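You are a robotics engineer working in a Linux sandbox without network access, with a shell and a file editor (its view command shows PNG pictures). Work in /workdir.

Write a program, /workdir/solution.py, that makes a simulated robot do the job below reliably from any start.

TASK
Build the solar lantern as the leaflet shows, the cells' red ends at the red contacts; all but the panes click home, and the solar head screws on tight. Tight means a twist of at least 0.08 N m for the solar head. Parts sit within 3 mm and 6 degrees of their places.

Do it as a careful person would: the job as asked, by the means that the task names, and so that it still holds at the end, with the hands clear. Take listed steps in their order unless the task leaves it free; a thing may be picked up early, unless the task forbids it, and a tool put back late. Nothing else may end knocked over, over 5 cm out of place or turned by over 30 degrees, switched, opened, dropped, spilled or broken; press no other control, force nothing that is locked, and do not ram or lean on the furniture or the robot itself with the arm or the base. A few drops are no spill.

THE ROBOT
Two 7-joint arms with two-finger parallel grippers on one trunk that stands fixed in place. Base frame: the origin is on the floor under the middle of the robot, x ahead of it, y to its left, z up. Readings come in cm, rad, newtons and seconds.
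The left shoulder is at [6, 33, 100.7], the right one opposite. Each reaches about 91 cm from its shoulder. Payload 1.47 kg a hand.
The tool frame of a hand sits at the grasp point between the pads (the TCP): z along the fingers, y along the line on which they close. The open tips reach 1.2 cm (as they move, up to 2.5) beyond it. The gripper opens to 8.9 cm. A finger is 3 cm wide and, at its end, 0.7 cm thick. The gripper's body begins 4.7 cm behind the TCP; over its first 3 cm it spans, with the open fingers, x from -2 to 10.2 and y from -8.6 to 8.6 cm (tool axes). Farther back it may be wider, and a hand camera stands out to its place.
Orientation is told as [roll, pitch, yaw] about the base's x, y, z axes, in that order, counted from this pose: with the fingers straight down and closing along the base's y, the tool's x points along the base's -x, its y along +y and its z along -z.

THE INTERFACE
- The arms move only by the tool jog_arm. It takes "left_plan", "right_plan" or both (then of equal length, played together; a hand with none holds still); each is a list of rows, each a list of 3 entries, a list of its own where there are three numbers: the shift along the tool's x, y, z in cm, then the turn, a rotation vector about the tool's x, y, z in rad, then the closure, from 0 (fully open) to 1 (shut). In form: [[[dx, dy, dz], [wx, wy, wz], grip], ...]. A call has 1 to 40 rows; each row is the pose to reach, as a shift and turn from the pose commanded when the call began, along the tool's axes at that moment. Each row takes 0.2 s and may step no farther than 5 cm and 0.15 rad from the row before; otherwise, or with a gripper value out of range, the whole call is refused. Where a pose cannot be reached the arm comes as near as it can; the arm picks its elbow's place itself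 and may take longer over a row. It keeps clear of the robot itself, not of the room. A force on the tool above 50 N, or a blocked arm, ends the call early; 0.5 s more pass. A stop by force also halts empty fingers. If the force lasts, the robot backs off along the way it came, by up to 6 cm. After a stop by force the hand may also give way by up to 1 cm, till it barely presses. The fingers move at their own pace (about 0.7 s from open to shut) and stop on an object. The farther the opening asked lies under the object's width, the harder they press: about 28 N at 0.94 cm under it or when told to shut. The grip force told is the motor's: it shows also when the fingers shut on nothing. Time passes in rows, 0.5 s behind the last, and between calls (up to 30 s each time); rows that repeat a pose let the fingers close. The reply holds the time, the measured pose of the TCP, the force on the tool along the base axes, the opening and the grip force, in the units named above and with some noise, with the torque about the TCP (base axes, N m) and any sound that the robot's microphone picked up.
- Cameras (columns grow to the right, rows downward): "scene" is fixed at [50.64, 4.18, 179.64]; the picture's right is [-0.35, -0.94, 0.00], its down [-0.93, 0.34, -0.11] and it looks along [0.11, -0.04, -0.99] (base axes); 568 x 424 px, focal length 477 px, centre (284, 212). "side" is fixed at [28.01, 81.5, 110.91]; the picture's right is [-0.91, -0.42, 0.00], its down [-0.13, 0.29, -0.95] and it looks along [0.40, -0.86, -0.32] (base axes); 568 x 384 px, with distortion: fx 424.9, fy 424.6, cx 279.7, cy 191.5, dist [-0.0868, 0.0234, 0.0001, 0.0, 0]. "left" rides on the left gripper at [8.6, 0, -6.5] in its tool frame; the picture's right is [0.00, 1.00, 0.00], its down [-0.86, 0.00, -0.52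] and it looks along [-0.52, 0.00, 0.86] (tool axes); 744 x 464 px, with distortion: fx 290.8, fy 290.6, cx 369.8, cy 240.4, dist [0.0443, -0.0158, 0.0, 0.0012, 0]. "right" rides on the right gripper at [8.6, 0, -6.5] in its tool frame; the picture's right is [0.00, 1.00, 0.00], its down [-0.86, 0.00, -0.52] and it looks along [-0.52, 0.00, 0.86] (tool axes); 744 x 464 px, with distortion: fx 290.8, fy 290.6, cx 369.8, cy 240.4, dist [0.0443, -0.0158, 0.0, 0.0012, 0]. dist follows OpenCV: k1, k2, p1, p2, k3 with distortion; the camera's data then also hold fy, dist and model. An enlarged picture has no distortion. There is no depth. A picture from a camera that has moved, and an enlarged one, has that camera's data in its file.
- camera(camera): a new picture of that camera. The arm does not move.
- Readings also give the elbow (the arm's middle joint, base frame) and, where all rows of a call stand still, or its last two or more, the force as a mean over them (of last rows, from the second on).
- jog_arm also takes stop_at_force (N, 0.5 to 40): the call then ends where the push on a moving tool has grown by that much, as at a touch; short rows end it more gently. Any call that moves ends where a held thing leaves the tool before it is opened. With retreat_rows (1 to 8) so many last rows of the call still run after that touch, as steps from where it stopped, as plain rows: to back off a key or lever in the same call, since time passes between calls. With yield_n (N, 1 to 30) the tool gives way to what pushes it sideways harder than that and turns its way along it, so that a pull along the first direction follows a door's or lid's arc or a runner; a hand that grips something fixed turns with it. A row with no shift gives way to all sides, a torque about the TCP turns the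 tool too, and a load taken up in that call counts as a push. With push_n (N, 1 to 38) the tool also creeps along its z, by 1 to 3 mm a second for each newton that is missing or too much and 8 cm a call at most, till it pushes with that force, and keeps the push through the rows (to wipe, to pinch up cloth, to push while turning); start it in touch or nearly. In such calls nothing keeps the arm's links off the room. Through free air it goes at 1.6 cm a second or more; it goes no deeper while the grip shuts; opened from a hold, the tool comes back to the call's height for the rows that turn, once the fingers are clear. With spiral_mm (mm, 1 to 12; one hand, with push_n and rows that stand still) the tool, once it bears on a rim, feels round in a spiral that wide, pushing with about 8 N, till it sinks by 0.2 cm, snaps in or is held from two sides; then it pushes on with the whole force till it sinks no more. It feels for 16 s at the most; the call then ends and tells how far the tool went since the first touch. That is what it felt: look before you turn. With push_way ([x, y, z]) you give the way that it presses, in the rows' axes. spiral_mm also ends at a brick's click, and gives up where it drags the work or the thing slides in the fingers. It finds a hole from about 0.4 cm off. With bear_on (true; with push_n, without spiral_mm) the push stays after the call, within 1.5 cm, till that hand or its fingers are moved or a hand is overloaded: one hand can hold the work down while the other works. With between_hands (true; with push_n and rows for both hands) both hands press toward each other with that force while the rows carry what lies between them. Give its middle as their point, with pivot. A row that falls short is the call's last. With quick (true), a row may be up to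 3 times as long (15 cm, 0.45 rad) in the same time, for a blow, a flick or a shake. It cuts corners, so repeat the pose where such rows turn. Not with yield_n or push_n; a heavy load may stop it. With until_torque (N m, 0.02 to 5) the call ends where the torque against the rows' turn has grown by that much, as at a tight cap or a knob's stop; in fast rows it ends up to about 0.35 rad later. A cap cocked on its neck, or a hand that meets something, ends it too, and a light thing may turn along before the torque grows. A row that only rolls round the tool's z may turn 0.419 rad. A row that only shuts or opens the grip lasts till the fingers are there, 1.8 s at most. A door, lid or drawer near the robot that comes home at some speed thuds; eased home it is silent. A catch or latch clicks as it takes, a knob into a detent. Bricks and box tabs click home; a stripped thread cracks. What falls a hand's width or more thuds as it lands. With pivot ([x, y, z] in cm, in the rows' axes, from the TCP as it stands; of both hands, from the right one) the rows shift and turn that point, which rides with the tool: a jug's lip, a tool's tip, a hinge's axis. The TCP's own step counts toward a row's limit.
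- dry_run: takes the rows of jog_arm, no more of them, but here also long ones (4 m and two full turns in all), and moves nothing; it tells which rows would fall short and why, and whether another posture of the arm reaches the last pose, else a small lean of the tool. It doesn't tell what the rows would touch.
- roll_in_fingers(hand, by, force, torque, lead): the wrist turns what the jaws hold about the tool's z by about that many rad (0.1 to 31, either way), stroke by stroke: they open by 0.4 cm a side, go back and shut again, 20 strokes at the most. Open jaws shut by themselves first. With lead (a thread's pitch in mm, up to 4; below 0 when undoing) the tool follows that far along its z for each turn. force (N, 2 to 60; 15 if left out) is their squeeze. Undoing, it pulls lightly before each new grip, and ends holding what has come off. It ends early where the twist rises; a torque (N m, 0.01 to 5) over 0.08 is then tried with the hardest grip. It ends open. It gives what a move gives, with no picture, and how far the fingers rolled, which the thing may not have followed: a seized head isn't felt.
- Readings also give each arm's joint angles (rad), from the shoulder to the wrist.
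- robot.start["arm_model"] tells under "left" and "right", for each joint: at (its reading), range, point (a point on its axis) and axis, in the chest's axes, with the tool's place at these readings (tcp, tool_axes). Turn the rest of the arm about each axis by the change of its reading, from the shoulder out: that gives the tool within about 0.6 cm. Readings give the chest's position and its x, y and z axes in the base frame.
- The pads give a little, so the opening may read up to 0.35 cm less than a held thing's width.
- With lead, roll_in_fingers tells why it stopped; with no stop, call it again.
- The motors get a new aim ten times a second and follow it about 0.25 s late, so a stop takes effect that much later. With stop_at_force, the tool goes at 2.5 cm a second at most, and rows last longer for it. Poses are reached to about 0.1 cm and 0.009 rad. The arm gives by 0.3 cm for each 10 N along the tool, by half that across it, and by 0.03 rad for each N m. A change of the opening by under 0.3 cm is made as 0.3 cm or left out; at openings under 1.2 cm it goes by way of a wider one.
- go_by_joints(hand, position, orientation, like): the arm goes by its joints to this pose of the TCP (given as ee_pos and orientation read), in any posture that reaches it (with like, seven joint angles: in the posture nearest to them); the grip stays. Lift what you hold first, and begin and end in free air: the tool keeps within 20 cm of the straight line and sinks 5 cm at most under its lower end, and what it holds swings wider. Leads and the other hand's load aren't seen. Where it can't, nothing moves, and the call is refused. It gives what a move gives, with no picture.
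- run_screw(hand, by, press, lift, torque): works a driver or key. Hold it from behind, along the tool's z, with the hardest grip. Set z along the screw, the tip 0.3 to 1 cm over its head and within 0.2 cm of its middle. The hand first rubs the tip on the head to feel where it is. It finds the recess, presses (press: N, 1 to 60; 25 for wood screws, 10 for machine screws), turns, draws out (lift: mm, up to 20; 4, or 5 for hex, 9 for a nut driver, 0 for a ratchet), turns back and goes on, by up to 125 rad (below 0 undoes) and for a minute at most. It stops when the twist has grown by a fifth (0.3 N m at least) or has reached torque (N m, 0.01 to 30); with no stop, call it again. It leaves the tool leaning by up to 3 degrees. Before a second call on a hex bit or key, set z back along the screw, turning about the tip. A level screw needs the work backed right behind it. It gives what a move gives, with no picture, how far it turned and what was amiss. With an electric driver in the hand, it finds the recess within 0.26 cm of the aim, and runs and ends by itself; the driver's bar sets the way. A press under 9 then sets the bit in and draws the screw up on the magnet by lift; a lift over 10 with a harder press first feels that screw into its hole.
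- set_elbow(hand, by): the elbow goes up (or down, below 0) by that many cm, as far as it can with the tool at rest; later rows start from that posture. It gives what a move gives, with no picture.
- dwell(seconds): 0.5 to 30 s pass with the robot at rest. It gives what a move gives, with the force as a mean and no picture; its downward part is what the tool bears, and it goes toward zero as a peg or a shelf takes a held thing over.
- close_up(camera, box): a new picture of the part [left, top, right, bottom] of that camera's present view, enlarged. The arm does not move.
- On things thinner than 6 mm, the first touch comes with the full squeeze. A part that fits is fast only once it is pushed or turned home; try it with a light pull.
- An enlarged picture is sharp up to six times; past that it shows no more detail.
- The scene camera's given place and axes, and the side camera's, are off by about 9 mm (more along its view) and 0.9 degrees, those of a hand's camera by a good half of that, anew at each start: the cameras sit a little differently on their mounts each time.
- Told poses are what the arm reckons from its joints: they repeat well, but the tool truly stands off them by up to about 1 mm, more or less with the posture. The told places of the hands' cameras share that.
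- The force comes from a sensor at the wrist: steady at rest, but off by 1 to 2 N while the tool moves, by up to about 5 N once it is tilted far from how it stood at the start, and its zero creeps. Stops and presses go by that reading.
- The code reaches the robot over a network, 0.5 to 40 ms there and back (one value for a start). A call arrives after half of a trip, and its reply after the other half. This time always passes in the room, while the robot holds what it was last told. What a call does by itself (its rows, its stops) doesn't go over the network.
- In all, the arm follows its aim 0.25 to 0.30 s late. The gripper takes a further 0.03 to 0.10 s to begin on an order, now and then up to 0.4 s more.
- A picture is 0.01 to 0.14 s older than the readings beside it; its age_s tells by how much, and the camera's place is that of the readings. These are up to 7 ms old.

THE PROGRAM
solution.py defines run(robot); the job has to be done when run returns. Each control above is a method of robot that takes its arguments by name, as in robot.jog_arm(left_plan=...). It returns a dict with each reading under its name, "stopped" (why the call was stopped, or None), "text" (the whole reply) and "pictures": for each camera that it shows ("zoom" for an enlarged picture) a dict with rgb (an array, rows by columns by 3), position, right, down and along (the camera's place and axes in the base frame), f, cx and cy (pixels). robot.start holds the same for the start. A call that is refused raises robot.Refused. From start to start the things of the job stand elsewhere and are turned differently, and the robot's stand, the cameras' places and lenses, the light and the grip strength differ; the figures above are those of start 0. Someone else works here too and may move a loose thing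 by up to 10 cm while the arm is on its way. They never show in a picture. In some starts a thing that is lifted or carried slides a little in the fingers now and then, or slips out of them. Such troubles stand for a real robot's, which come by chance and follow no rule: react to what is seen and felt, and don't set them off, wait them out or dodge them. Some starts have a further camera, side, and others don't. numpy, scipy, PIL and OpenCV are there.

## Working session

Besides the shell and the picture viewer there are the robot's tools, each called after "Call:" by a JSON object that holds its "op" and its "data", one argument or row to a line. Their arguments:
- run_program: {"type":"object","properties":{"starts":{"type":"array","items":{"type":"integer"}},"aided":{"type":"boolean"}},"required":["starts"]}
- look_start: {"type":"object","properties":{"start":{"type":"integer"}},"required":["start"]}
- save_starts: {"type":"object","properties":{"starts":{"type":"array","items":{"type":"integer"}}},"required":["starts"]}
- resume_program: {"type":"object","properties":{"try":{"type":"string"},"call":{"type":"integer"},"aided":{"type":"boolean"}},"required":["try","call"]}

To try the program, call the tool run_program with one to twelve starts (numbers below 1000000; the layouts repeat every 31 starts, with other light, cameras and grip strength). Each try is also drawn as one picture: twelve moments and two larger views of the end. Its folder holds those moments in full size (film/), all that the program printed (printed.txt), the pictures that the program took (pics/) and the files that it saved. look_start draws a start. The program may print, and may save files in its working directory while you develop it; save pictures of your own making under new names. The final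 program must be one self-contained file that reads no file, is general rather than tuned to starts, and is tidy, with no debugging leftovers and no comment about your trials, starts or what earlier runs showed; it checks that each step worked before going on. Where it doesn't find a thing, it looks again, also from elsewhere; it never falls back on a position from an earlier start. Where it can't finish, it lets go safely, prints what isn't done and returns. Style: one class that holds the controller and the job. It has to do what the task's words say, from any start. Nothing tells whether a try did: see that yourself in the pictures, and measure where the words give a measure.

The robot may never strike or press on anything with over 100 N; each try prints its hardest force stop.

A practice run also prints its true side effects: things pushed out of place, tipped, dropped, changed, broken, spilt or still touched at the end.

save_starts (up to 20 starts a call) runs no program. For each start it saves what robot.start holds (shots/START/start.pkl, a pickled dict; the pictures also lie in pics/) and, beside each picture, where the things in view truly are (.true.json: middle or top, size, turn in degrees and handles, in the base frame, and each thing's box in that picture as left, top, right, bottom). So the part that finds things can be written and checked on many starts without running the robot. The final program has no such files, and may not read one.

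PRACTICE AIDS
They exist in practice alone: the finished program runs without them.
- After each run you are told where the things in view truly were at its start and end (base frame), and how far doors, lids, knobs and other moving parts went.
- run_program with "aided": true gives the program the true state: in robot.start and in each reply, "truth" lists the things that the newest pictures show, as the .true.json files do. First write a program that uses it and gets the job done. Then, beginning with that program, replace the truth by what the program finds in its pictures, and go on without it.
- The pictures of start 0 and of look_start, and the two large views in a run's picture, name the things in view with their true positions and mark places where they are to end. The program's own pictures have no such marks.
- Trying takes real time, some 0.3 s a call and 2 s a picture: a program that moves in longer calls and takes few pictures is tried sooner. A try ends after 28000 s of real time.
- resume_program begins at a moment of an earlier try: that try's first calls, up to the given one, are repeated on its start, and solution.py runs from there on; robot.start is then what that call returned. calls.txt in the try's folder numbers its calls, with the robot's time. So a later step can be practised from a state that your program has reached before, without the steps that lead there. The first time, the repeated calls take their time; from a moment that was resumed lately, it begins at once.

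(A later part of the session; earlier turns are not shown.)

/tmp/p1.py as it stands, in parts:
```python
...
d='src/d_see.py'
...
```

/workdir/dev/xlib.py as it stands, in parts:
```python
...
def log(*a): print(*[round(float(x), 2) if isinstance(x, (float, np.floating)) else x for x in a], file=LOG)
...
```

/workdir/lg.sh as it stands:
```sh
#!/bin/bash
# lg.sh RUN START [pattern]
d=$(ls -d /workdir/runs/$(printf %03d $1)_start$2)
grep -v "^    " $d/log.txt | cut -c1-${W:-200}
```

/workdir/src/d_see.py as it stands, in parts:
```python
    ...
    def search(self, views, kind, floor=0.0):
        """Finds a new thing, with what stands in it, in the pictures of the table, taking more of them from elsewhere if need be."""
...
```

```bash
cd /workdir && W=170 ./lg.sh 39 195 | grep -v "in sight\|borne" | awk '/fit_part pane/{f=1} f' | head -90
```

```text
STEP 251 fit_part pane
PICK pane right call 251 [ 62.28 -19.41  74.47] -> [58.56  0.12 77.59] cost 1.21
  align pane [-0.2  -0.09  0.   -0.   -0.01 -0.  ]
  align pane [ 0.03  0.04  0.   -0.   -0.    0.01]
  touch pane [0.03 0.   0.03]
  placed pane [ 0.   -0.    0.01 -0.    0.   -0.  ]
STEP 274 fit_part pane
PICK pane right call 274 [ 62.53 -23.69  74.47] -> [53.94 -4.4  77.63] cost 1.07
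  align pane [-0.1   0.08  0.14 -0.   -0.   -0.  ]
  align pane [ 0.03 -0.07  0.02 -0.   -0.   -0.  ]
  align pane [ 0.04  0.12  0.01  0.01 -0.    0.01]
  align pane [ 0.01 -0.03  0.02 -0.   -0.   -0.  ]
  touch pane [-0.05  0.03 -0.01]
  placed pane [-0. -0.  0.  0. -0. -0.]
STEP 303 fit_part pane
PICK pane right call 303 [ 62.4  -28.13  74.39] -> [53.99  4.72 77.63] cost 1.13
  align pane [ 0.09 -0.03  0.06  0.   -0.   -0.  ]
  align pane [-0.01 -0.03 -0.04  0.   -0.    0.01]
  touch pane [ 0.01 -0.03  2.61]
  push pane [0.03 0.07 2.59]
  align pane [ 0.04  0.11 -0.03  0.01  0.    0.01]
  align pane [-0.05 -0.05 -0.02 -0.    0.   -0.  ]
  touch pane [0.08 0.04 2.61]
  push pane [0.1  0.06 2.61]
  align pane [ 0.05 -0.14  0.01 -0.    0.   -0.  ]
  align pane [-0.05 -0.03  0.03 -0.    0.   -0.  ]
  touch pane [ 0.05 -0.03  2.69]
  push pane [0.07 0.   2.7 ]
  align pane [-0.03  0.36 -0.06  0.    0.01  0.  ]
  align pane [ 0.07  0.07  0.04  0.   -0.    0.  ]
  align pane [ 0.14 -0.03  1.86 -0.   -0.03 -0.  ]
  align pane [ 0.12 -0.03 -0.02 -0.   -0.01  0.  ]
  touch pane [-0.    0.12  4.63]
  push pane [-0.07  0.16  4.6 ]
  MISHAP 735.8 the pane does not go in
PICK pane right call 358 [53.95  4.88 91.91] -> [53.91  4.8  77.64] cost 0.51
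  align pane [ 0.12 -0.06 -0.11 -0.   -0.   -0.  ]
  align pane [ 0.12 -0.07  0.01 -0.   -0.01 -0.01]
  align pane [ 0.14 -0.04  0.01 -0.   -0.   -0.01]
  align pane [ 0.14 -0.04  0.04  0.   -0.01 -0.  ]
  touch pane [-0.04  0.06  7.63]
  push pane [-0.12  0.08  4.63]
  align pane [ 0.06  0.05 -0.06  0.01  0.   -0.01]
  touch pane [0.07 0.01 4.54]
  push pane [0.07 0.05 4.54]
  align pane [ 0.03 -0.13 -0.04  0.01  0.01 -0.01]
  align pane [-0.03  0.06  0.08  0.    0.01  0.  ]
  touch pane [ 0.03 -0.05  4.54]
  push pane [ 0.04 -0.03  4.54]
  align pane [ 0.06  0.24 -0.02  0.01  0.01  0.01]
  align pane [ 0.03  0.09 -0.1   0.   -0.   -0.  ]
  align pane [ 0.04 -0.09  0.04 -0.   -0.    0.01]
  align pane [ 0.02  0.02  0.01 -0.    0.   -0.  ]
  touch pane [0.04 0.1  4.47]
  push pane [0.09 0.15 4.43]
  MISHAP 852.8 the pane does not go in
PICK pane right call 417 [53.48  5.08 91.93] -> [53.38  5.03 77.63] cost 0.51
  MISHAP 891.4 stopped in row 20 (right hand): the held thing left the tool; the commanded pose is now the measured one
  seek pane [53.4   5.05 73.96]
  seek found [69.75  5.9  74.09] [ 0.88 -0.47 -0.  ]  None
PICK pane left call 427 [65.24  8.29 74.09] -> [53.4   5.02 87.83] cost 21.38
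  align pane [-0.08 -0.04  0.06 -0.    0.   -0.01]
  align pane [ 0.02  0.01 -0.03 -0.    0.    0.  ]
  touch pane [ 0.02 -0.04  3.76]
  placed pane [-0.   -0.    0.02 -0.   -0.   -0.  ]
STEP 449 fit_part pane
PICK pane right call 449 [ 62.31 -32.56  74.39] -> [53.38  5.03 77.63] cost 1.48
  align pane [-0.03 -0.02  0.1   0.   -0.   -0.  ]
  touch pane [-0.03  0.04 10.2 ]
  align pane [-0.01  0.03 -0.04  0.   -0.   -0.  ]
  touch pane [ 0.    0.04 10.21]
  align pane [ 0.01 -0.09 -0.04  0.   -0.   -0.  ]
  align pane [ 0.02 -0.1   0.05 -0.   -0.    0.01]
  align pane [ 0.03  0.04 -0.06  0.   -0.   -0.  ]
  touch pane [-0.    0.   10.21]
  align pane [ 0.01  0.39  0.    0.   -0.   -0.  ]
  align pane [-0.04  0.01 -0.01 -0.    0.01 -0.  ]
  touch pane [-0.03 -0.06 10.37]
  MISHAP 1052.8 the pane does not go in
PICK pane right call 488 [53.36  4.83 91.91] -> [53.37  5.   77.59] cost 0.96
  align pane [ 0.   -0.   -0.1   0.   -0.    0.01]
  touch pane [-0.02 -0.07 10.2 ]
  align pane [ 0.01 -0.02 -0.    0.   -0.    0.01]
  touch pane [-0.01 -0.04 10.22]
  align pane [ 0.   -0.16 -0.08  0.   -0.    0.01]
  align pane [ 0.04 -0.04  0.03 -0.   -0.    0.01]
  touch pane [-0.02  0.03 10.2 ]
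  align pane [ 0.03  0.26  0.01 -0.   -0.    0.01]
  align pane [-0.08  0.05 -0.05 -0.    0.01 -0.  ]
  align pane [ 0.1   0.03  0.04  0.01 -0.   -0.  ]
```

View /workdir/runs/039_start195/film.png

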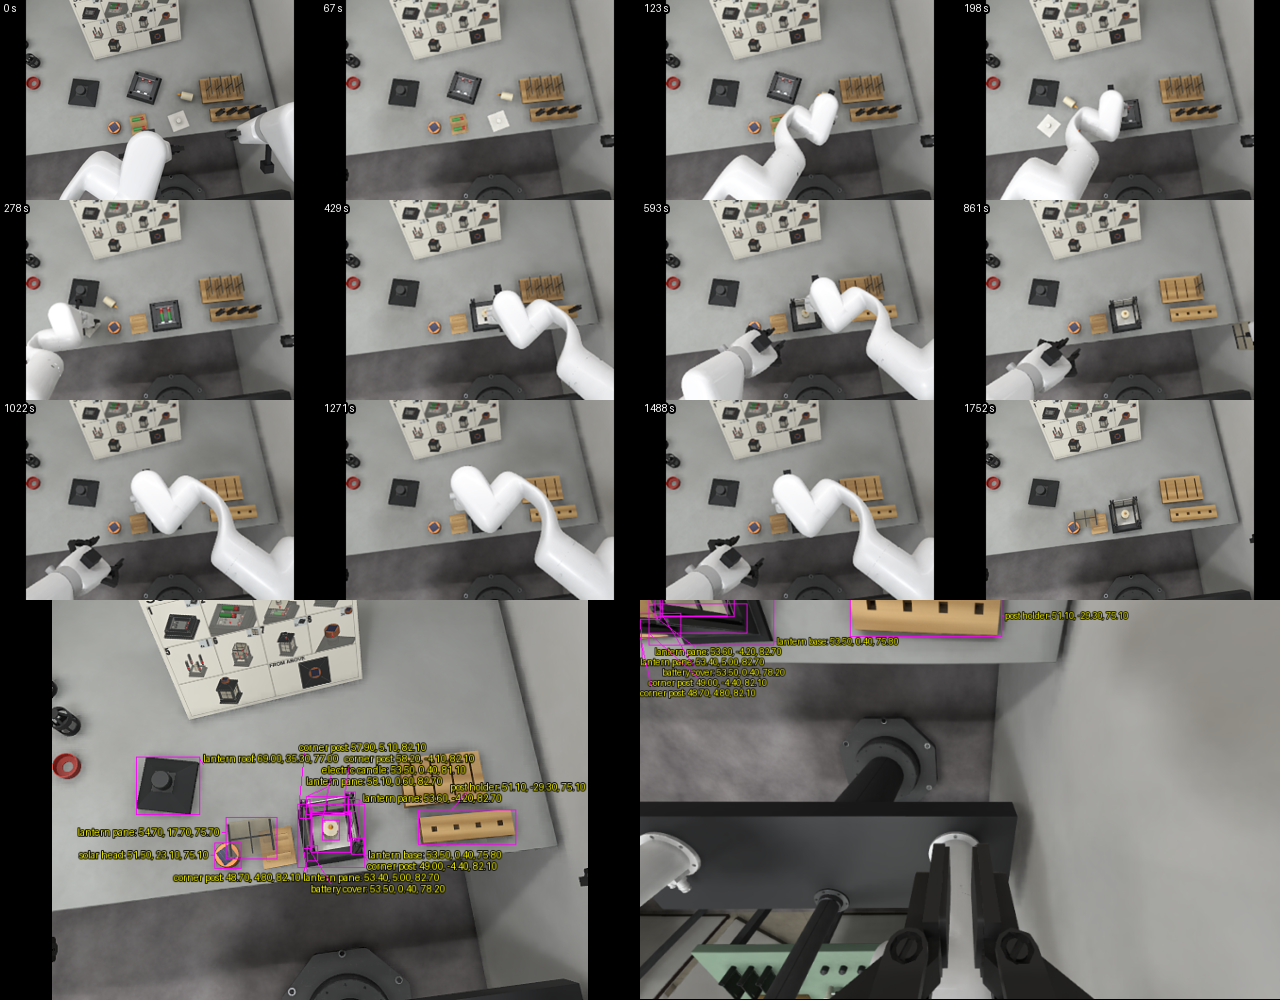

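```bash
cd /workdir && f=runs/039_start195/log.txt; n=$(grep -n "^STEP 303" $f | cut -d: -f1); sed -n "$n,$((n+62))p" $f | cut -c1-210; echo ......; tail -32 $f | cut -c1-210
```

```text
STEP 303 fit_part pane
PICK pane right call 303 [ 62.4  -28.13  74.39] -> [53.99  4.72 77.63] cost 1.13
    304 601s jog_ r [53.99 -4.5  91.3 ] F [-0.3  0.  -0.1] w 1.68 g 0.2 j3 0.13  
    305 605s go_b l [ 37.02  45.03 112.98] F [ 0.4  0.2 -0.2] w 3.95 g 0.1 j3 0.01  
    306 606s jog_ r [54.   -4.47 94.08] F [-0.3  0.  -0.1] w 1.68 g 0.1 j3 0.13  
    307 608s go_b r [ 62.44 -28.21  94.02] F [-0.2  0.3 -0.1] w 1.68 g 0.1 j3 -0.02  
    308 610s jog_ r [ 62.47 -28.19  88.17] F [-0.1  0.1 -0.1] w 1.68 g 0.0 j3 -0.02 {'stop_at_force': 8} 
      fit pane rack [71] [ 0.02 -0.03  0.01 -0.    0.   -0.  ] 0.9
    310 612s jog_ r [ 62.45 -28.06  87.42] F [-0.2 -0.2  0.1] w 1.68 g 0.1 j3 -0.02  
    311 614s jog_ r [ 62.5  -28.21  84.17] F [-0.1  0.1 -0.1] w 1.68 g 0.1 j3 -0.02 {'stop_at_force': 5} 
    312 615s jog_ r [ 62.5  -28.21  84.15] F [-0.1  0.  -0.1] w 0.28 g 25.1 j3 -0.02  
    313 617s jog_ r [ 62.5  -28.19  88.17] F [-0.2  0.1 -0.7] w 0.24 g 24.0 j3 -0.02  
    314 620s jog_ r [ 62.55 -28.24 101.24] F [-0.1  0.  -0.6] w 0.24 g 24.2 j3 -0.02  
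    315 625s jog_ r [ 54.17   4.86 101.1 ] F [ 0.   0.  -0.5] w 0.24 g 23.7 j3 0.15  
  borne 21 [ 0.04  0.01  0.05  0.   -0.   -0.  ] [-0.1   0.02  0.15 -0.03 -0.07  0.02  0.05]
    316 626s jog_ r [54.07  4.67 98.71] F [-0.2  0.1 -0.3] w 0.24 g 24.4 j3 0.15 {'stop_at_force': 8} 
  in sight 3617
      fit base [72] [-0.08  0.02 -0.01 -0.   -0.   -0.  ] 0.83
    318 633s go_b l [ 41.01  19.05 108.12] F [-0.4  0.1  0.9] w 3.95 g 0.0 j3 0.02  
      fit base [73] [-0.02  0.03 -0.01 -0.   -0.01  0.  ] 0.82
      fit pane [72, 73] [-0.05  0.   -0.02 -0.    0.    0.  ] 0.38
      fit pane [72, 73] [-0.06  0.   -0.02 -0.    0.    0.  ] 0.38
  align pane [ 0.09 -0.03  0.06  0.   -0.   -0.  ]
    320 637s jog_ r [53.96  4.67 98.59] F [-0.2  0.   0. ] w 0.21 g 24.3 j3 0.15  
  in sight 3619
      fit base [74] [-0. -0.  0.  0.  0.  0.] 0.83
      fit base [75] [ 0.06  0.06 -0.01 -0.   -0.01  0.  ] 0.81
      fit pane [74, 75] [ 0.    0.   -0.02 -0.    0.    0.  ] 0.35
      fit pane [74, 75] [-0.01  0.   -0.01 -0.    0.    0.  ] 0.34
  align pane [-0.01 -0.03 -0.04  0.   -0.    0.01]
    323 651s jog_ r [54.01  4.69 89.94] F [-0.1  0.   0.7] w 0.21 g 24.3 j3 0.15 {'stop_at_force': 4} ['stopped in row 33 (right hand): touch']
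  touch pane [ 0.01 -0.03  2.61]
    324 652s jog_ r [54.03  4.79 89.92] F [-0.6 -0.4  1.8] w 0.21 g 24.5 j3 0.15 {'stop_at_force': 10, 'yield_n': 2} ['stopped in row 5 (right hand): touch']
  push pane [0.03 0.07 2.59]
    325 654s jog_ r [54.05  4.78 98.59] F [-0.2 -0.2 -0.4] w 0.21 g 24.9 j3 0.16  
  in sight 3695
      fit base [76] [-0.03  0.02  0.01  0.    0.    0.  ] 0.84
      fit base [77] [ 0.08  0.04 -0.01 -0.   -0.01  0.  ] 0.82
      fit pane [76, 77] [-0.02  0.   -0.02 -0.   -0.    0.  ] 0.31
      fit pane [76, 77] [-0.01  0.   -0.03 -0.   -0.01  0.  ] 0.31
  align pane [ 0.04  0.11 -0.03  0.01  0.    0.01]
    328 661s jog_ r [53.93  4.71 98.59] F [ 0.   0.  -0.4] w 0.21 g 24.3 j3 0.15  
  in sight 3614
      fit base [78] [ 0.01  0.01  0.   -0.   -0.   -0.  ] 0.83
      fit base [79] [ 0.07  0.02 -0.02 -0.   -0.01  0.  ] 0.82
      fit pane [78, 79] [ 0.03  0.   -0.02 -0.    0.    0.  ] 0.33
      fit pane [78, 79] [ 0.02  0.   -0.03 -0.    0.    0.  ] 0.32
  align pane [-0.05 -0.05 -0.02 -0.    0.   -0.  ]
    331 674s jog_ r [54.05  4.77 89.92] F [ 0.1 -0.1  0.4] w 0.21 g 24.3 j3 0.15 {'stop_at_force': 4} ['stopped in row 32 (right hand): touch']
  touch pane [0.08 0.04 2.61]
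    332 675s jog_ r [54.07  4.79 89.92] F [-0.1 -0.5  0.7] w 0.21 g 24.6 j3 0.15 {'stop_at_force': 10, 'yield_n': 2} ['stopped in row 5 (right hand): touch']
  push pane [0.1  0.06 2.61]
    333 677s jog_ r [54.09  4.77 98.6 ] F [-0.1  0.1 -0.6] w 0.21 g 23.9 j3 0.15  
  in sight 3649
      fit base [80] [ 0.05  0.01 -0.    0.   -0.    0.  ] 0.83
      fit base [81] [ 0.02  0.02 -0.02 -0.   -0.01  0.  ] 0.81
      fit pane [80, 81] [-0.    0.   -0.02 -0.   -0.    0.  ] 0.33
      fit pane [80, 81] [ 0.    0.   -0.03 -0.   -0.    0.  ] 0.33
  align pane [ 0.05 -0.14  0.01 -0.    0.   -0.  ]
    336 684s jog_ r [54.01  4.87 98.58] F [ 0.  -0.3 -0.4] w 0.21 g 23.9 j3 0.15  
  in sight 3674
      fit base [82] [-0.02 -0.03  0.01 -0.    0.   -0.  ] 0.83
      fit base [83] [ 0.05  0.06 -0.02 -0.   -0.01  0.  ] 0.82
......
    753 1711s jog_ r [53.49  5.12 99.17] F [-0.4  0.3 -0.4] w 0.28 g 25.0 j3 0.26  
  in sight 3734
      fit base [274] [ 0.03 -0.04 -0.   -0.   -0.   -0.  ] 0.82
      fit base [275] [ 0.07  0.03  0.   -0.   -0.01  0.  ] 0.82
      fit pane [274, 275] [ 0.    0.   -0.01 -0.   -0.    0.  ] 0.66
      fit pane [274, 275] [ 0.    0.   -0.01 -0.   -0.    0.  ] 0.66
  align pane [ 0.01 -0.05  0.01 -0.    0.   -0.  ]
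    756 1720s jog_ r [53.45  5.16 98.07] F [-0.1  0.4  0.5] w 0.28 g 25.1 j3 0.26 {'stop_at_force': 4} ['stopped in row 7 (right hand): touch']
  touch pane [-0.03  0.01 10.21]
    757 1721s jog_ r [53.45  5.15 99.17] F [-0.2  0.5 -0.5] w 0.28 g 24.8 j3 0.26  
  in sight 3788
      fit base [276] [ 0.    0.03  0.02  0.   -0.    0.  ] 0.83
      fit base [277] [ 0.   -0.04 -0.02 -0.   -0.01  0.  ] 0.82
      fit pane [276, 277] [-0.    0.   -0.01 -0.    0.    0.  ] 0.68
      fit pane [276, 277] [-0.    0.   -0.01 -0.    0.    0.  ] 0.68
  align pane [-0.03  0.24 -0.01 -0.01  0.   -0.  ]
    760 1730s jog_ r [53.5   4.87 99.17] F [-0.1  0.4 -0.3] w 0.28 g 25.1 j3 0.26  
  in sight 3696
      fit base [278] [-0.01 -0.03 -0.   -0.    0.   -0.  ] 0.83
      fit base [279] [ 0.02 -0.02 -0.01 -0.   -0.01  0.  ] 0.82
      fit pane [278, 279] [ 0.    0.    0.01 -0.    0.    0.  ] 0.68
      fit pane [278, 279] [ 0.    0.    0.01 -0.    0.    0.  ] 0.68
  align pane [-0.03  0.07 -0.01  0.01  0.01  0.01]
    763 1739s jog_ r [53.49  4.92 98.09] F [-0.2  0.3  0.4] w 0.28 g 25.0 j3 0.26 {'stop_at_force': 4} ['stopped in row 7 (right hand): touch']
  touch pane [ 0.01  0.07 10.21]
    764 1740s jog_ r [53.47  4.85 99.16] F [-0.1  0.3 -0.7] w 0.28 g 24.8 j3 0.26  
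  MISHAP 1740.3 the pane does not go in
    765 1743s jog_ r [53.51  4.91 98.09] F [0.  0.4 0.4] w 0.28 g 25.5 j3 0.26 {'stop_at_force': 6} ['stopped in row 5 (right hand): touch']
    766 1744s jog_ r [53.48  4.81 98.09] F [-0.2  0.3  0. ] w 1.01 g 0.0 j3 0.26  
    767 1746s jog_ r [ 53.49   4.81 102.  ] F [ 0.   0.5 -0.1] w 1.01 g 0.0 j3 0.26  
    768 1750s go_b l [ 37.02  45.02 113.02] F [0.2 0.6 0.4] w 8.89 g 0.1 j3 0.01  
    769 1752s go_b r [ 36.99 -33.99 112.97] F [ 0.   0.5 -0.1] w 1.01 g 0.0 j3 -0.0  
```

```bash
cd /workdir && cat > dev/slides.py <<'E'
import glob,re,sys,numpy as np,collections
sup=collections.defaultdict(list)
for f in sorted(glob.glob('runs/0[23]*_start*/log.txt')):
    run=f.split('/')[1]
    if int(run[:3])<26: continue
    L=open(f).read().splitlines(); first=False
    for i,l in enumerate(L):
        if l.startswith('PICK'): first=True
        m=re.match(r'  align (.*?) \[(.*)\]',l)
        if m and first:
            first=False
            e=np.array(m[2].split(),float)
            q=float(L[i-1].split()[-1]) if 'fit' in L[i-1] else -1
            q0=float(L[i-2].split()[-1]) if 'fit '+m[1] in L[i-2] else -1
            sup[m[1]].append(max(q,q0))
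            if abs(e[:3]).max()>0.45 or abs(e[3:]).max()>0.06 or max(q,q0)<0.45: print(run,m[1],e,q0,q)
for k,v in sup.items(): print(k,len(v),np.percentile(v,[0,2,10,50,90]))
E
python3 dev/slides.py; f=runs/039_start194/log.txt; n=$(grep -n "stopped in row 2" $f | head -1 | cut -d: -f1); sed -n "$((n-14)),$((n+12))p" $f | cut -c1-200
```

```text
026_start4 battery cover [ 0.05 -0.03  0.1   0.    0.   -0.08] 0.95 0.95
031_start109 candle [-0.5  -0.02 -0.01  0.01  0.06 -0.  ] 0.83 0.92
031_start116 pane [-0.95  0.03 -1.57  0.    0.1  -0.  ] 0.31 0.42
031_start125 candle [-0.09 -0.12 -0.34  0.    0.2  -0.  ] 0.36 0.86
032_start130 pane [ 0.23 -0.06 -0.51  0.   -0.04 -0.01] 0.48 0.63
032_start133 candle [ 0.32  0.09  0.19  0.01  0.16 -0.  ] 0.43 0.96
032_start133 pane [ 0.01  0.13 -0.61  0.   -0.02 -0.  ] 0.47 0.64
032_start134 pane [ 0.48 -0.11 -1.69  0.   -0.07  0.01] 0.4 0.48
032_start138 pane [-0.11  0.24 -1.   -0.    0.02  0.  ] 0.34 0.58
033_start139 battery cover [-0.11 -0.16  0.12 -0.   -0.   -0.08] 0.85 0.56
033_start152 post [ 0.02  0.03 -0.5   0.    0.    0.01] 0.71 0.92
033_start155 solar head [ 0.03 -0.01  0.6  -0.    0.01  0.  ] 0.37 0.93
033_start161 pane [-0.51 -0.05 -1.59  0.    0.06 -0.  ] 0.33 0.48
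037_start10 post [ 0.08  0.97  0.12  0.12  0.   -0.  ] 0.53 0.81
037_start3 candle [ 0.49  0.17  0.15  0.01  0.22 -0.  ] 0.28 0.93
038_start167 roof [-0.05 -0.41 -0.5  -0.01 -0.01  0.05] 0.4 0.79
038_start168 battery cover [-0.08  0.04 -0.04  0.   -0.    0.08] 0.86 0.88
038_start178 pane [-0.09 -0.24 -0.5   0.   -0.01 -0.  ] 0.46 0.62
038_start184 candle [ 0.46 -0.08 -0.29 -0.01  0.02  0.  ] 0.49 0.97
039_start186 pane [ 0.07 -0.03 -2.11  0.   -0.    0.  ] 0.45 0.64
039_start187 battery cover [ 0.19  0.07  0.06 -0.    0.01 -0.08] 0.91 0.94
039_start189 solar head [ 0.07  0.04  0.74 -0.    0.    0.  ] 0.39 0.95
039_start194 battery cover [-0.08 -0.14  0.04  0.    0.    0.07] 0.87 0.86
039_start194 pane [-0.23 -0.14 -0.67  0.   -0.02 -0.01] 0.5 0.74
039_start195 pane [ 0.09 -0.03  0.06  0.   -0.   -0.  ] 0.38 0.38
039_start195 pane [ 0.12 -0.06 -0.11 -0.   -0.   -0.  ] 0.43 0.44
039_start204 roof [ 0.01  0.03 -0.58  0.    0.    0.05] 0.26 0.74
cell 124 [0.72   0.7646 0.81   0.86   0.91  ]
battery cover 70 [0.73  0.76  0.789 0.91  0.94 ]
post 269 [0.78   0.7936 0.83   0.9    0.93  ]
pane 247 [0.38   0.4692 0.52   0.64   0.73  ]
candle 72 [0.78   0.8142 0.85   0.92   0.969 ]
roof 57 [0.71 0.74 0.76 0.82 0.85]
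solar head 55 [0.87  0.88  0.914 0.94  0.96 ]
PICK pane right call 307 [ 58.37 -33.87  74.34] -> [54.2  -1.39 77.64] cost 0.94
    308 622s jog_ r [58.55 -6.25 91.34] F [0.  0.  0.9] w 1.66 g 0.0 j3 0.09  
    309 626s go_b l [ 37.    45.03 113.01] F [-0.2 -0.1  0.4] w 4.03 g 0.0 j3 0.0  
    310 628s jog_ r [58.53 -6.24 94.01] F [ 0.  -0.1  0.6] w 1.66 g 0.1 j3 0.09  
    311 629s go_b r [ 58.41 -33.92  94.02] F [ 0.  -0.1  0.3] w 1.66 g 0.1 j3 -0.05  
    312 632s jog_ r [ 58.48 -33.93  88.09] F [0.1 0.  1.3] w 1.66 g 0.0 j3 -0.05 {'stop_at_force': 8} 
      fit pane rack [76] [ 0.04 -0.05  0.   -0.    0.    0.  ] 0.87
    314 633s jog_ r [ 58.59 -33.91  87.39] F [-0.1 -0.1  1.1] w 1.66 g 0.0 j3 -0.05  
    315 635s jog_ r [ 58.45 -33.87  84.12] F [-0.1 -0.2  1.3] w 1.66 g 0.1 j3 -0.0 {'stop_at_force': 5} 
    316 637s jog_ r [ 58.45 -33.87  84.14] F [-0.1 -0.1  1.1] w 0.3 g 24.6 j3 -0.0  
    317 638s jog_ r [ 58.47 -33.83  88.15] F [-0.2  0.   0.5] w 0.18 g 23.5 j3 -0.0  
    318 641s jog_ r [ 58.54 -33.81 101.33] F [0. 0. 1.] w 0.11 g 23.5 j3 -0.0  
    319 646s jog_ r [ 54.22  -1.45 101.18] F [-0.1  0.   0.6] w 0.11 g 22.9 j3 0.36  
  borne 21 [-0.    0.03  0.01  0.    0.   -0.  ] [-0.29  0.02  0.36 -0.01 -0.13  0.01  0.09]
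    320 648s jog_ r [ 54.39  -1.54 100.24] F [-0.1 -0.2  1.5] w 0.11 g 23.5 j3 0.36 {'stop_at_force': 8} ['stopped in row 2 (right hand): touch']
  MISHAP 647.5 stopped in row 2 (right hand): the force on the tool changed by as much as was asked; the commanded pose now lies on the row's line, as far along as the tool got
    322 649s jog_ r [ 54.35  -1.45 100.25] F [0.  0.  1.5] w 0.11 g 22.8 j3 0.36 {'stop_at_force': 6} ['stopped in row 3 (right hand): touch']
    323 650s jog_ r [ 54.24  -1.46 100.23] F [ 0.  -0.3  0.9] w 1.0 g 0.1 j3 0.36  
    324 651s jog_ r [ 54.24  -1.47 104.23] F [-0.2  0.   0.9] w 1.0 g 0.0 j3 0.36  
  seek pane [54.32 -1.34 73.97]
    325 655s go_b r [ 55.43  -6.41 100.69] F [-0.2  0.   1. ] w 1.0 g 0.1 j3 -0.0  
    326 656s jog_ r [ 55.42  -6.4  100.7 ] F [-0.2  0.   0.9] w 8.88 g 0.0 j3 -0.0  
    328 661s go_b r [ 50.15   1.72 100.7 ] F [ 0.  -0.3  0.8] w 8.88 g 0.0 j3 0.07  
    330 664s go_b r [ 58.74   1.49 100.68] F [-0.1 -0.3  1.1] w 8.88 g 0.0 j3 -0.02  
      fit pane rack [80] [-0.42  0.16  0.11 -0.    0.   -0.01] 0.92
      cand pane [ 43.78 -14.64  74.13] 0.26 0.18
      cand pane [61.65 -8.54 74.13] 0.2 0.15
```

```bash
cd /workdir && cat dev/ov.py && python3 dev/ov.py 039_start195 66 67 72 73
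```

```text
from vis import *
KINDS={k.name:k for k in (BASE,CELL,COVER,CANDLE,POST,PANE,ROOF,HEAD,REST,HOLDER,RACK)}
def ov(run,ids,cols=2,up=1,which=None,gamma=.7):
    V=views(run); d=sorted(glob.glob(f'/workdir/runs/{int(run.split("_")[0]):03d}_start'+run.split('_')[1]))[0]; F=pickle.load(open(d+'/fits.pkl','rb')); ims=[]
    for i in ids:
        items=[(KINDS[w].model,p) for n,w,p,q in F if n==i and w]
        base=[p for n,w,p,q in F if n==i and w=='base']
        if base:
            b0=V[i].things[0][1]
            items+=[(KINDS[n].model,base[-1]@inverse(b0)@p) for n,p,f in V[i].things[1:] if np.linalg.norm((p-b0)[:2,3])<7 and n=='post' and p[2,3]<b0[2,3]+2.2]
        im=overlay(V[i],items,up=up,gamma=gamma); cv2.putText(im,f'{i} {V[i].tag}',(4,16),0,0.5,(0,255,255),1); ims.append(im)
    mont.mont(ims,'/workdir/view/m.png',cols)
if __name__=='__main__': ov(sys.argv[1],[int(a) for a in sys.argv[2:]])Traceback (most recent call last):
  File "/workdir/dev/ov.py", line 13, in <module>
    if __name__=='__main__': ov(sys.argv[1],[int(a) for a in sys.argv[2:]])
                             ~~^^^^^^^^^^^^^^^^^^^^^^^^^^^^^^^^^^^^^^^^^^^^
  File "/workdir/dev/ov.py", line 4, in ov
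    V=views(run); d=sorted(glob.glob(f'/workdir/runs/{int(run.split("_")[0]):03d}_start'+run.split('_')[1]))[0]; F=pickle.load(open(d+'/fits.pkl','rb')); ims=[]
  File "/workdir/dev/vis.py", line 62, in views
    run=str(run); d=sorted(glob.glob(f'/workdir/runs/{int(run.split("_")[0]):03d}_'+('start'+run.split('_')[1] if '_' in run else '*')))[0]; out=[]
                    ~~~~~~~~~~~~~~~~~~~~~~~~~~~~~~~~~~~~~~~~~~~~~~~~~~~~~~~~~~~~~~~~~~~~~~~~~~~~~~~~~~~~~~~~~~~~~~~~~~~~~~~~~~~~~~~~~~~~^^^
IndexError: list index out of range
```

```bash
cd /workdir && python3 dev/ov.py 39_195 66 67 72 73
```

```text
(no output)
```

View /workdir/view/m.png

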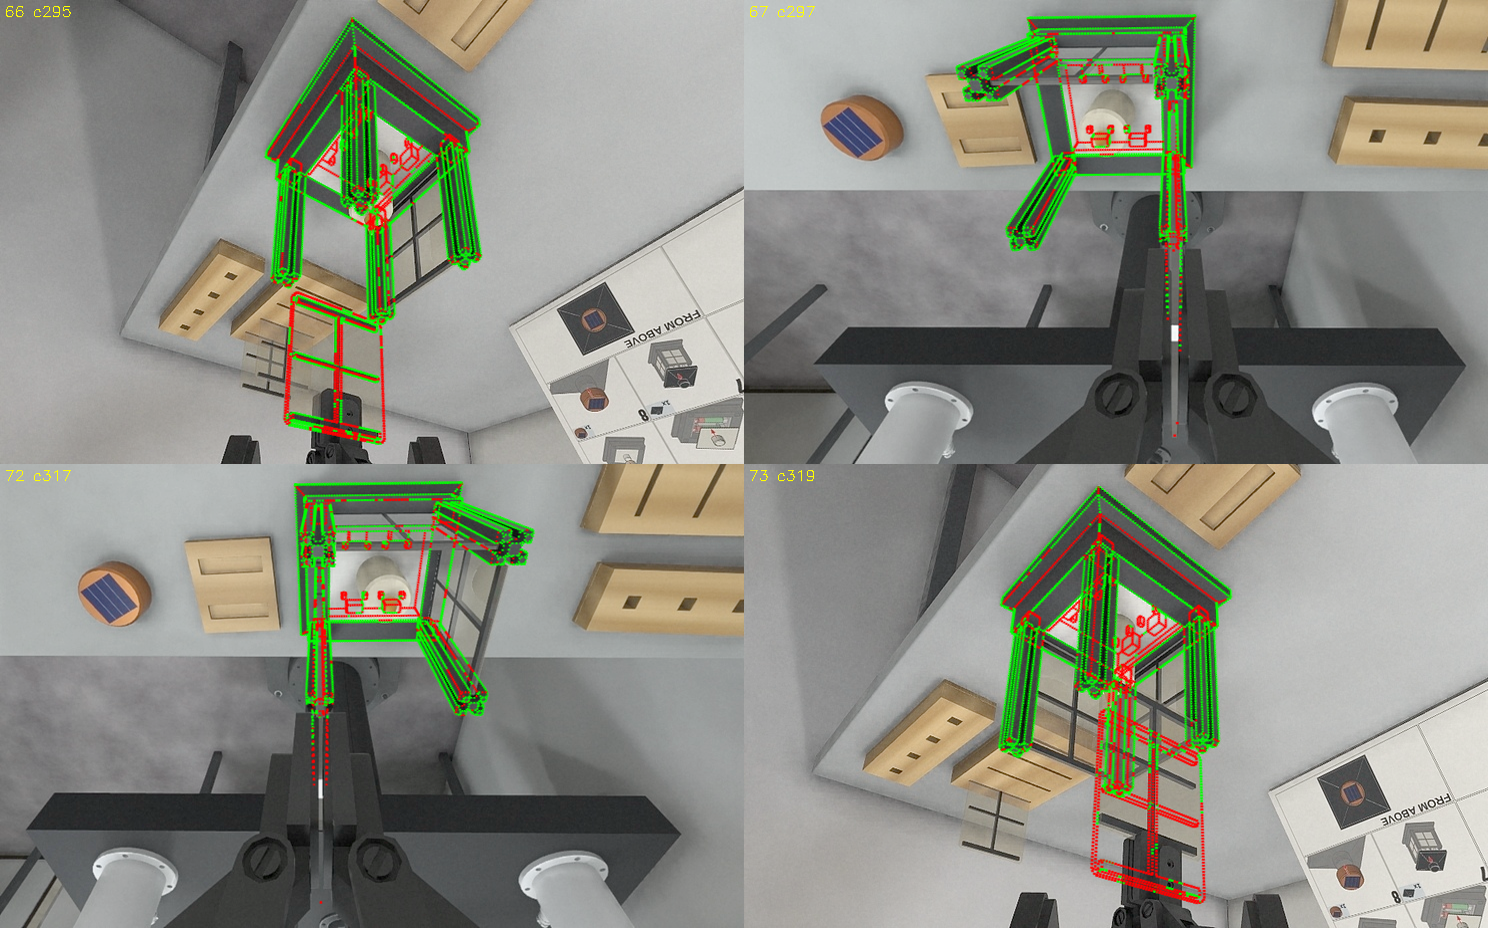

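```bash
cd /workdir && cat > dev/slides2.py <<'E'
import glob,re,sys,numpy as np,collections
rows=[]
for f in sorted(glob.glob('runs/0[34]*_start*/log.txt')):
    run=f.split('/')[1]
    L=open(f).read().splitlines(); on=False
    for i,l in enumerate(L):
        if l.startswith('PICK'): on=l.startswith('PICK pane'); ws=[]
        m=re.search(r' (jog_|go_b) r .* w ([\d.]+) g ([\d.]+)',l)
        if on and m and float(m[3])>10: ws.append(float(m[2]))
        m=re.match(r'  align pane \[(.*)\]',l)
        if on and (m or 'MISHAP' in l) and len(ws)>1:
            on=False; e=np.array(m[1].split(),float) if m else np.full(6,9.)
            rows.append((run,ws,e))
for run,ws,e in rows:
    if abs(e[2])>0.3 or abs(ws[0]-ws[1])>0.025 or abs(ws[0]-ws[-1])>0.035: print(run,ws,e[[0,2,4]])
ok=[ws for r,ws,e in rows if abs(e[2])<0.3 and ws[0]<1]
print(len(ok),np.percentile([w[0] for w in ok],[0,5,50,95,100]),np.percentile([w[1]-w[0] for w in ok],[0,1,5,50,95,100]))
E
python3 dev/slides2.py; cat dev/fz.py | head -60
```

```text
038_start178 [0.27, 0.27, 0.27, 0.27, 0.27] [-0.09 -0.5  -0.01]
039_start186 [0.29, 0.29, 0.29, 0.29, 0.29] [ 0.07 -2.11 -0.  ]
039_start193 [0.27, 0.0] [9. 9. 9.]
039_start194 [0.3, 0.3, 0.3, 0.3, 0.3] [-0.23 -0.67 -0.02]
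039_start194 [0.3, 0.0] [9. 9. 9.]
039_start194 [0.3, 0.18, 0.11, 0.11, 0.11] [9. 9. 9.]
039_start195 [0.28, 0.24, 0.24, 0.24, 0.24] [ 0.09  0.06 -0.  ]
039_start195 [0.28, 0.28] [-0.35 -0.41  0.03]
039_start204 [0.28, 0.0] [9. 9. 9.]
96 [0.21 0.27 0.28 0.29 0.3 ] [-0.04  -0.002  0.     0.     0.     0.   ]
"""fz.py first last: the planner on perturbed layouts"""
import sys; ARGS=sys.argv[1:]; sys.argv=['x']
exec(open('/workdir/dev/fake.py').read().split("if __name__")[0])
import io,inspect,textwrap
st=pickle.load(open('/workdir/shots/0/start.pkl','rb'))
src=''.join(open(f).read() for f in sorted(glob.glob('/workdir/src/c_*.py')))
p=src[src.index('    def posture('):src.index('    def body(')].replace('def posture','def loose').replace('> 73','> 76').replace('return angles if roomy else None','return angles')
exec(textwrap.dedent(p)); F.loose=loose
class Z(F):
    def glide(s,h,g,*a,**k):
        q=s.loose(h,g)
        if q is None: s.log.append('UNREACH'); return
        s.q[h]=q
    def persist(s,a,*r):
        if a.__name__=='fit_part' or a.__name__=='prepare_site':
            kind=r[0] if r else BASE
            if kind is s.victim or kind is POST and s.victim is HOLDER or kind is PANE and s.victim is RACK:
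                t=next(t for t in s.things if t.kind is s.victim); s.victim=None; M=s.carried_by(t)
                for _ in range(50):
                    d=s.rng.uniform(4,10); w=s.rng.uniform(0,2*PI); c=(t.pose@t.kind.box)[:3,3]
                    T=shift(d*math.cos(w),d*math.sin(w))@shift(*c)@turn(z=s.rng.uniform(-.35,.35))@shift(*-c); B=(T@t.pose@t.kind.box)[None]
                    if clearance(B,np.array(s.room+s.boxes(M)))>1 and carry(inverse(s.front),carry(B[0],CUBE))[:,0].min()>1:
                        s.update(t,T@t.pose); s.log.append(f'MOVED-{t.kind.name[-4:]}({t.pose[0,3]:.0f},{t.pose[1,3]:.0f})'); break
        return LanternBuilder.persist(s,a,*r)
    def note(s,*a):
        if a[0]=='MISHAP': s.log.append('!'+str(a[2])[-26:].replace(' ','_'))
    def recover(s,attempt):
        if s.active and s.tool(s.active)[2, 3] < s.table + 25: s.rise(s.active, 3)
        if s.load: s.update(s.load,s.tool(s.active)@s.load.grip)
    def pick(s,p):
        if p.thing is s.load: return
        F.pick(s,p); s.glide(p.hand,shift(z=p.lift)@p.thing.pose@p.grip)
    def set_down(s,p):
        F.set_down(s,p)
        if p.thing.kind is CANDLE: p.thing.pose=shift(*np.cross(p.thing.pose[:3,2],[0,0,1])*s.rng.normal(0,.6))@p.thing.pose
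    def survey(s):
        F.survey(s)
        if len(s.room)<3:
            wall=carry(inverse(s.front),carry(s.room[0],[1,0,0]))[1]+.9; s.room=s.room+[s.front@cuboid((27,90),(wall+102,wall+200),(0,7.9))]
        s.room=[shift(*s.rng.normal(0,.15,2))@b for b in s.room]
        for t in s.things:
            if not t.stowed: s.update(t,shift(*s.rng.normal(0,.15,2))@t.pose)
def go(seed,cls=Z):
    f=cls(st); f.reply={**st,'clock':0}; f.data=pickle.load(open(f'/workdir/dev/worlds/{seed%31}.pkl','rb')); f.rng=np.random.default_rng(seed); t0=time.time()
    f.victim=[COVER,CANDLE,CANDLE,ROOF,HEAD,BASE,HOLDER,RACK,None][f.rng.integers(9)]
    with contextlib.redirect_stdout(io.StringIO()) as o:
        try: f.build()
        except Exception: print('EXC',traceback.format_exc()[-300:])
    out=o.getvalue().strip().replace('The lantern is built.','')
    print(seed,f'L{seed%31}','FAIL' if out else 'ok',*[l for l in f.log if l[0] in '!MU' or out],out[:300 if 'EXC' in out else 70],f'{time.time()-t0:.0f}s',flush=True); return f
if __name__=='__main__':
    for seed in (range(*map(int,ARGS[0].split(':'))) if ':' in ARGS[0] else map(int,ARGS)): go(seed)
```

```bash
cd /workdir && cat > dev/slides3.py <<'E'
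import glob,re,sys,numpy as np,collections
rows=collections.defaultdict(list)
for f in sorted(glob.glob('runs/0[34]*_start*/log.txt')):
    run=f.split('/')[1]
    L=open(f).read().splitlines(); on=False
    for i,l in enumerate(L):
        m=re.match(r'PICK (.*) (left|right) call',l)
        if m: on=m[1]; h=m[2][0]; ws=[]; rows[on].append((run,ws))
        m=re.search(r' (jog_|go_b) (.) .* w ([\d.]+) g ([\d.]+)',l)
        if on and m and m[2]==h and float(m[4])>10: ws.append(float(m[3]))
        if l.startswith('  touch') or 'MISHAP' in l: on=False
for k,v in rows.items():
    v=[(r,w) for r,w in v if len(w)>1]
    d=np.array([w[1]-w[0] for r,w in v if w[1]>0.02])
    print(k,len(v),np.percentile(d,[0,2,10,50,90,100]).round(2))
    for r,w in v:
        if np.ptp(w)>0.025 and w[1]>0.02: print('    ',r,w[:7])
E
python3 dev/slides3.py
```

```text
battery cover 53 [0. 0. 0. 0. 0. 0.]
     039_start204 [2.2, 2.2, 2.2, 2.2, 0.0]
base 34 [0. 0. 0. 0. 0. 0.]
     039_start204 [1.8, 1.8, 0.0]
cell 52 [0. 0. 0. 0. 0. 0.]
candle 52 [-0.04 -0.03  0.    0.    0.    0.  ]
     037_start10 [3.37, 3.37, 3.37, 3.33, 3.33, 3.33, 3.33]
     037_start3 [3.37, 3.33, 3.33, 3.33, 3.33, 3.33, 3.33]
     038_start164 [3.4, 3.4, 3.4, 3.36, 3.36, 3.36, 3.36]
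     038_start171 [3.39, 3.39, 3.39, 3.39, 3.39, 3.39, 3.39]
     038_start174 [3.35, 3.35, 3.35, 3.31, 3.31, 3.31, 3.31]
     038_start184 [3.36, 3.36, 3.36, 3.31, 3.31, 3.31, 3.31]
     039_start189 [3.4, 3.37, 3.37, 3.37, 3.37, 3.37, 3.37]
     039_start195 [3.36, 3.36, 3.36, 3.36, 3.36, 3.36, 3.33]
     039_start195 [3.39, 3.39, 3.39, 3.36, 3.36, 3.36, 3.36]
post 132 [0. 0. 0. 0. 0. 0.]
     037_start10 [1.59, 1.59, 1.59, 1.59, 0.0]
     037_start10 [1.63, 1.63, 1.63, 1.59, 1.59, 1.59, 1.59]
     037_start10 [1.59, 1.59, 1.59, 1.59, 0.0]
     037_start16 [1.59, 1.59, 1.59, 1.59, 0.0]
     037_start16 [1.59, 1.59, 1.59, 1.59, 0.0]
     037_start16 [1.59, 1.59, 1.59, 1.59, 0.0]
     037_start22 [1.6, 1.6, 1.6, 1.6, 0.0]
     037_start22 [1.6, 1.6, 1.6, 1.6, 0.0]
     037_start22 [1.6, 1.6, 1.6, 1.6, 0.0]
     037_start27 [1.6, 1.6, 1.6, 1.6, 0.0]
     037_start27 [1.6, 1.6, 1.6, 1.6, 0.0]
     037_start27 [1.6, 1.6, 1.6, 1.6, 0.0]
     037_start29 [1.6, 1.6, 1.6, 1.6, 0.0]
     037_start29 [1.6, 1.6, 1.6, 1.6, 0.0]
     037_start29 [1.6, 1.6, 1.6, 1.6, 0.0]
     037_start3 [1.59, 1.59, 1.59, 1.59, 0.0]
     037_start3 [1.59, 1.59, 1.59, 1.59, 0.0]
     038_start171 [1.6, 1.6, 1.6, 0.0]
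     038_start178 [1.59, 1.59, 1.59, 0.0]
     039_start194 [1.63, 1.63, 1.63, 1.63, 1.63, 1.63, 1.59]
pane 105 [-0.12  0.    0.    0.    0.    0.  ]
     039_start189 [0.29, 0.29, 0.29, 0.29, 0.29, 0.29, 0.32]
     039_start192 [0.27, 0.27, 0.27, 0.27, 0.27, 0.27, 0.27]
     039_start194 [0.3, 0.18, 0.11, 0.11, 0.11]
     039_start194 [0.3, 0.3, 0.3, 0.33]
     039_start195 [0.28, 0.24, 0.24, 0.24, 0.24, 0.21, 0.21]
roof 26 [0. 0. 0. 0. 0. 0.]
     038_start167 [3.96, 3.96, 0.0]
     038_start167 [3.96, 3.96, 3.96, 3.92, 3.92, 3.92, 3.92]
     038_start184 [3.96, 3.96, 3.96, 3.96, 3.96, 3.91, 3.91]
     039_start186 [3.96, 3.96, 3.96, 0.0]
     039_start187 [3.98, 3.98, 3.94, 3.94, 3.94, 3.94, 3.94]
     039_start204 [3.95, 3.95, 3.95, 3.92, 3.92, 3.92, 3.92]
solar head 22 [0. 0. 0. 0. 0. 0.]
     038_start165 [5.35, 5.35, 5.28, 5.28, 5.28]
     039_start191 [5.37, 5.37, 5.37, 5.29, 5.29, 5.29]
```

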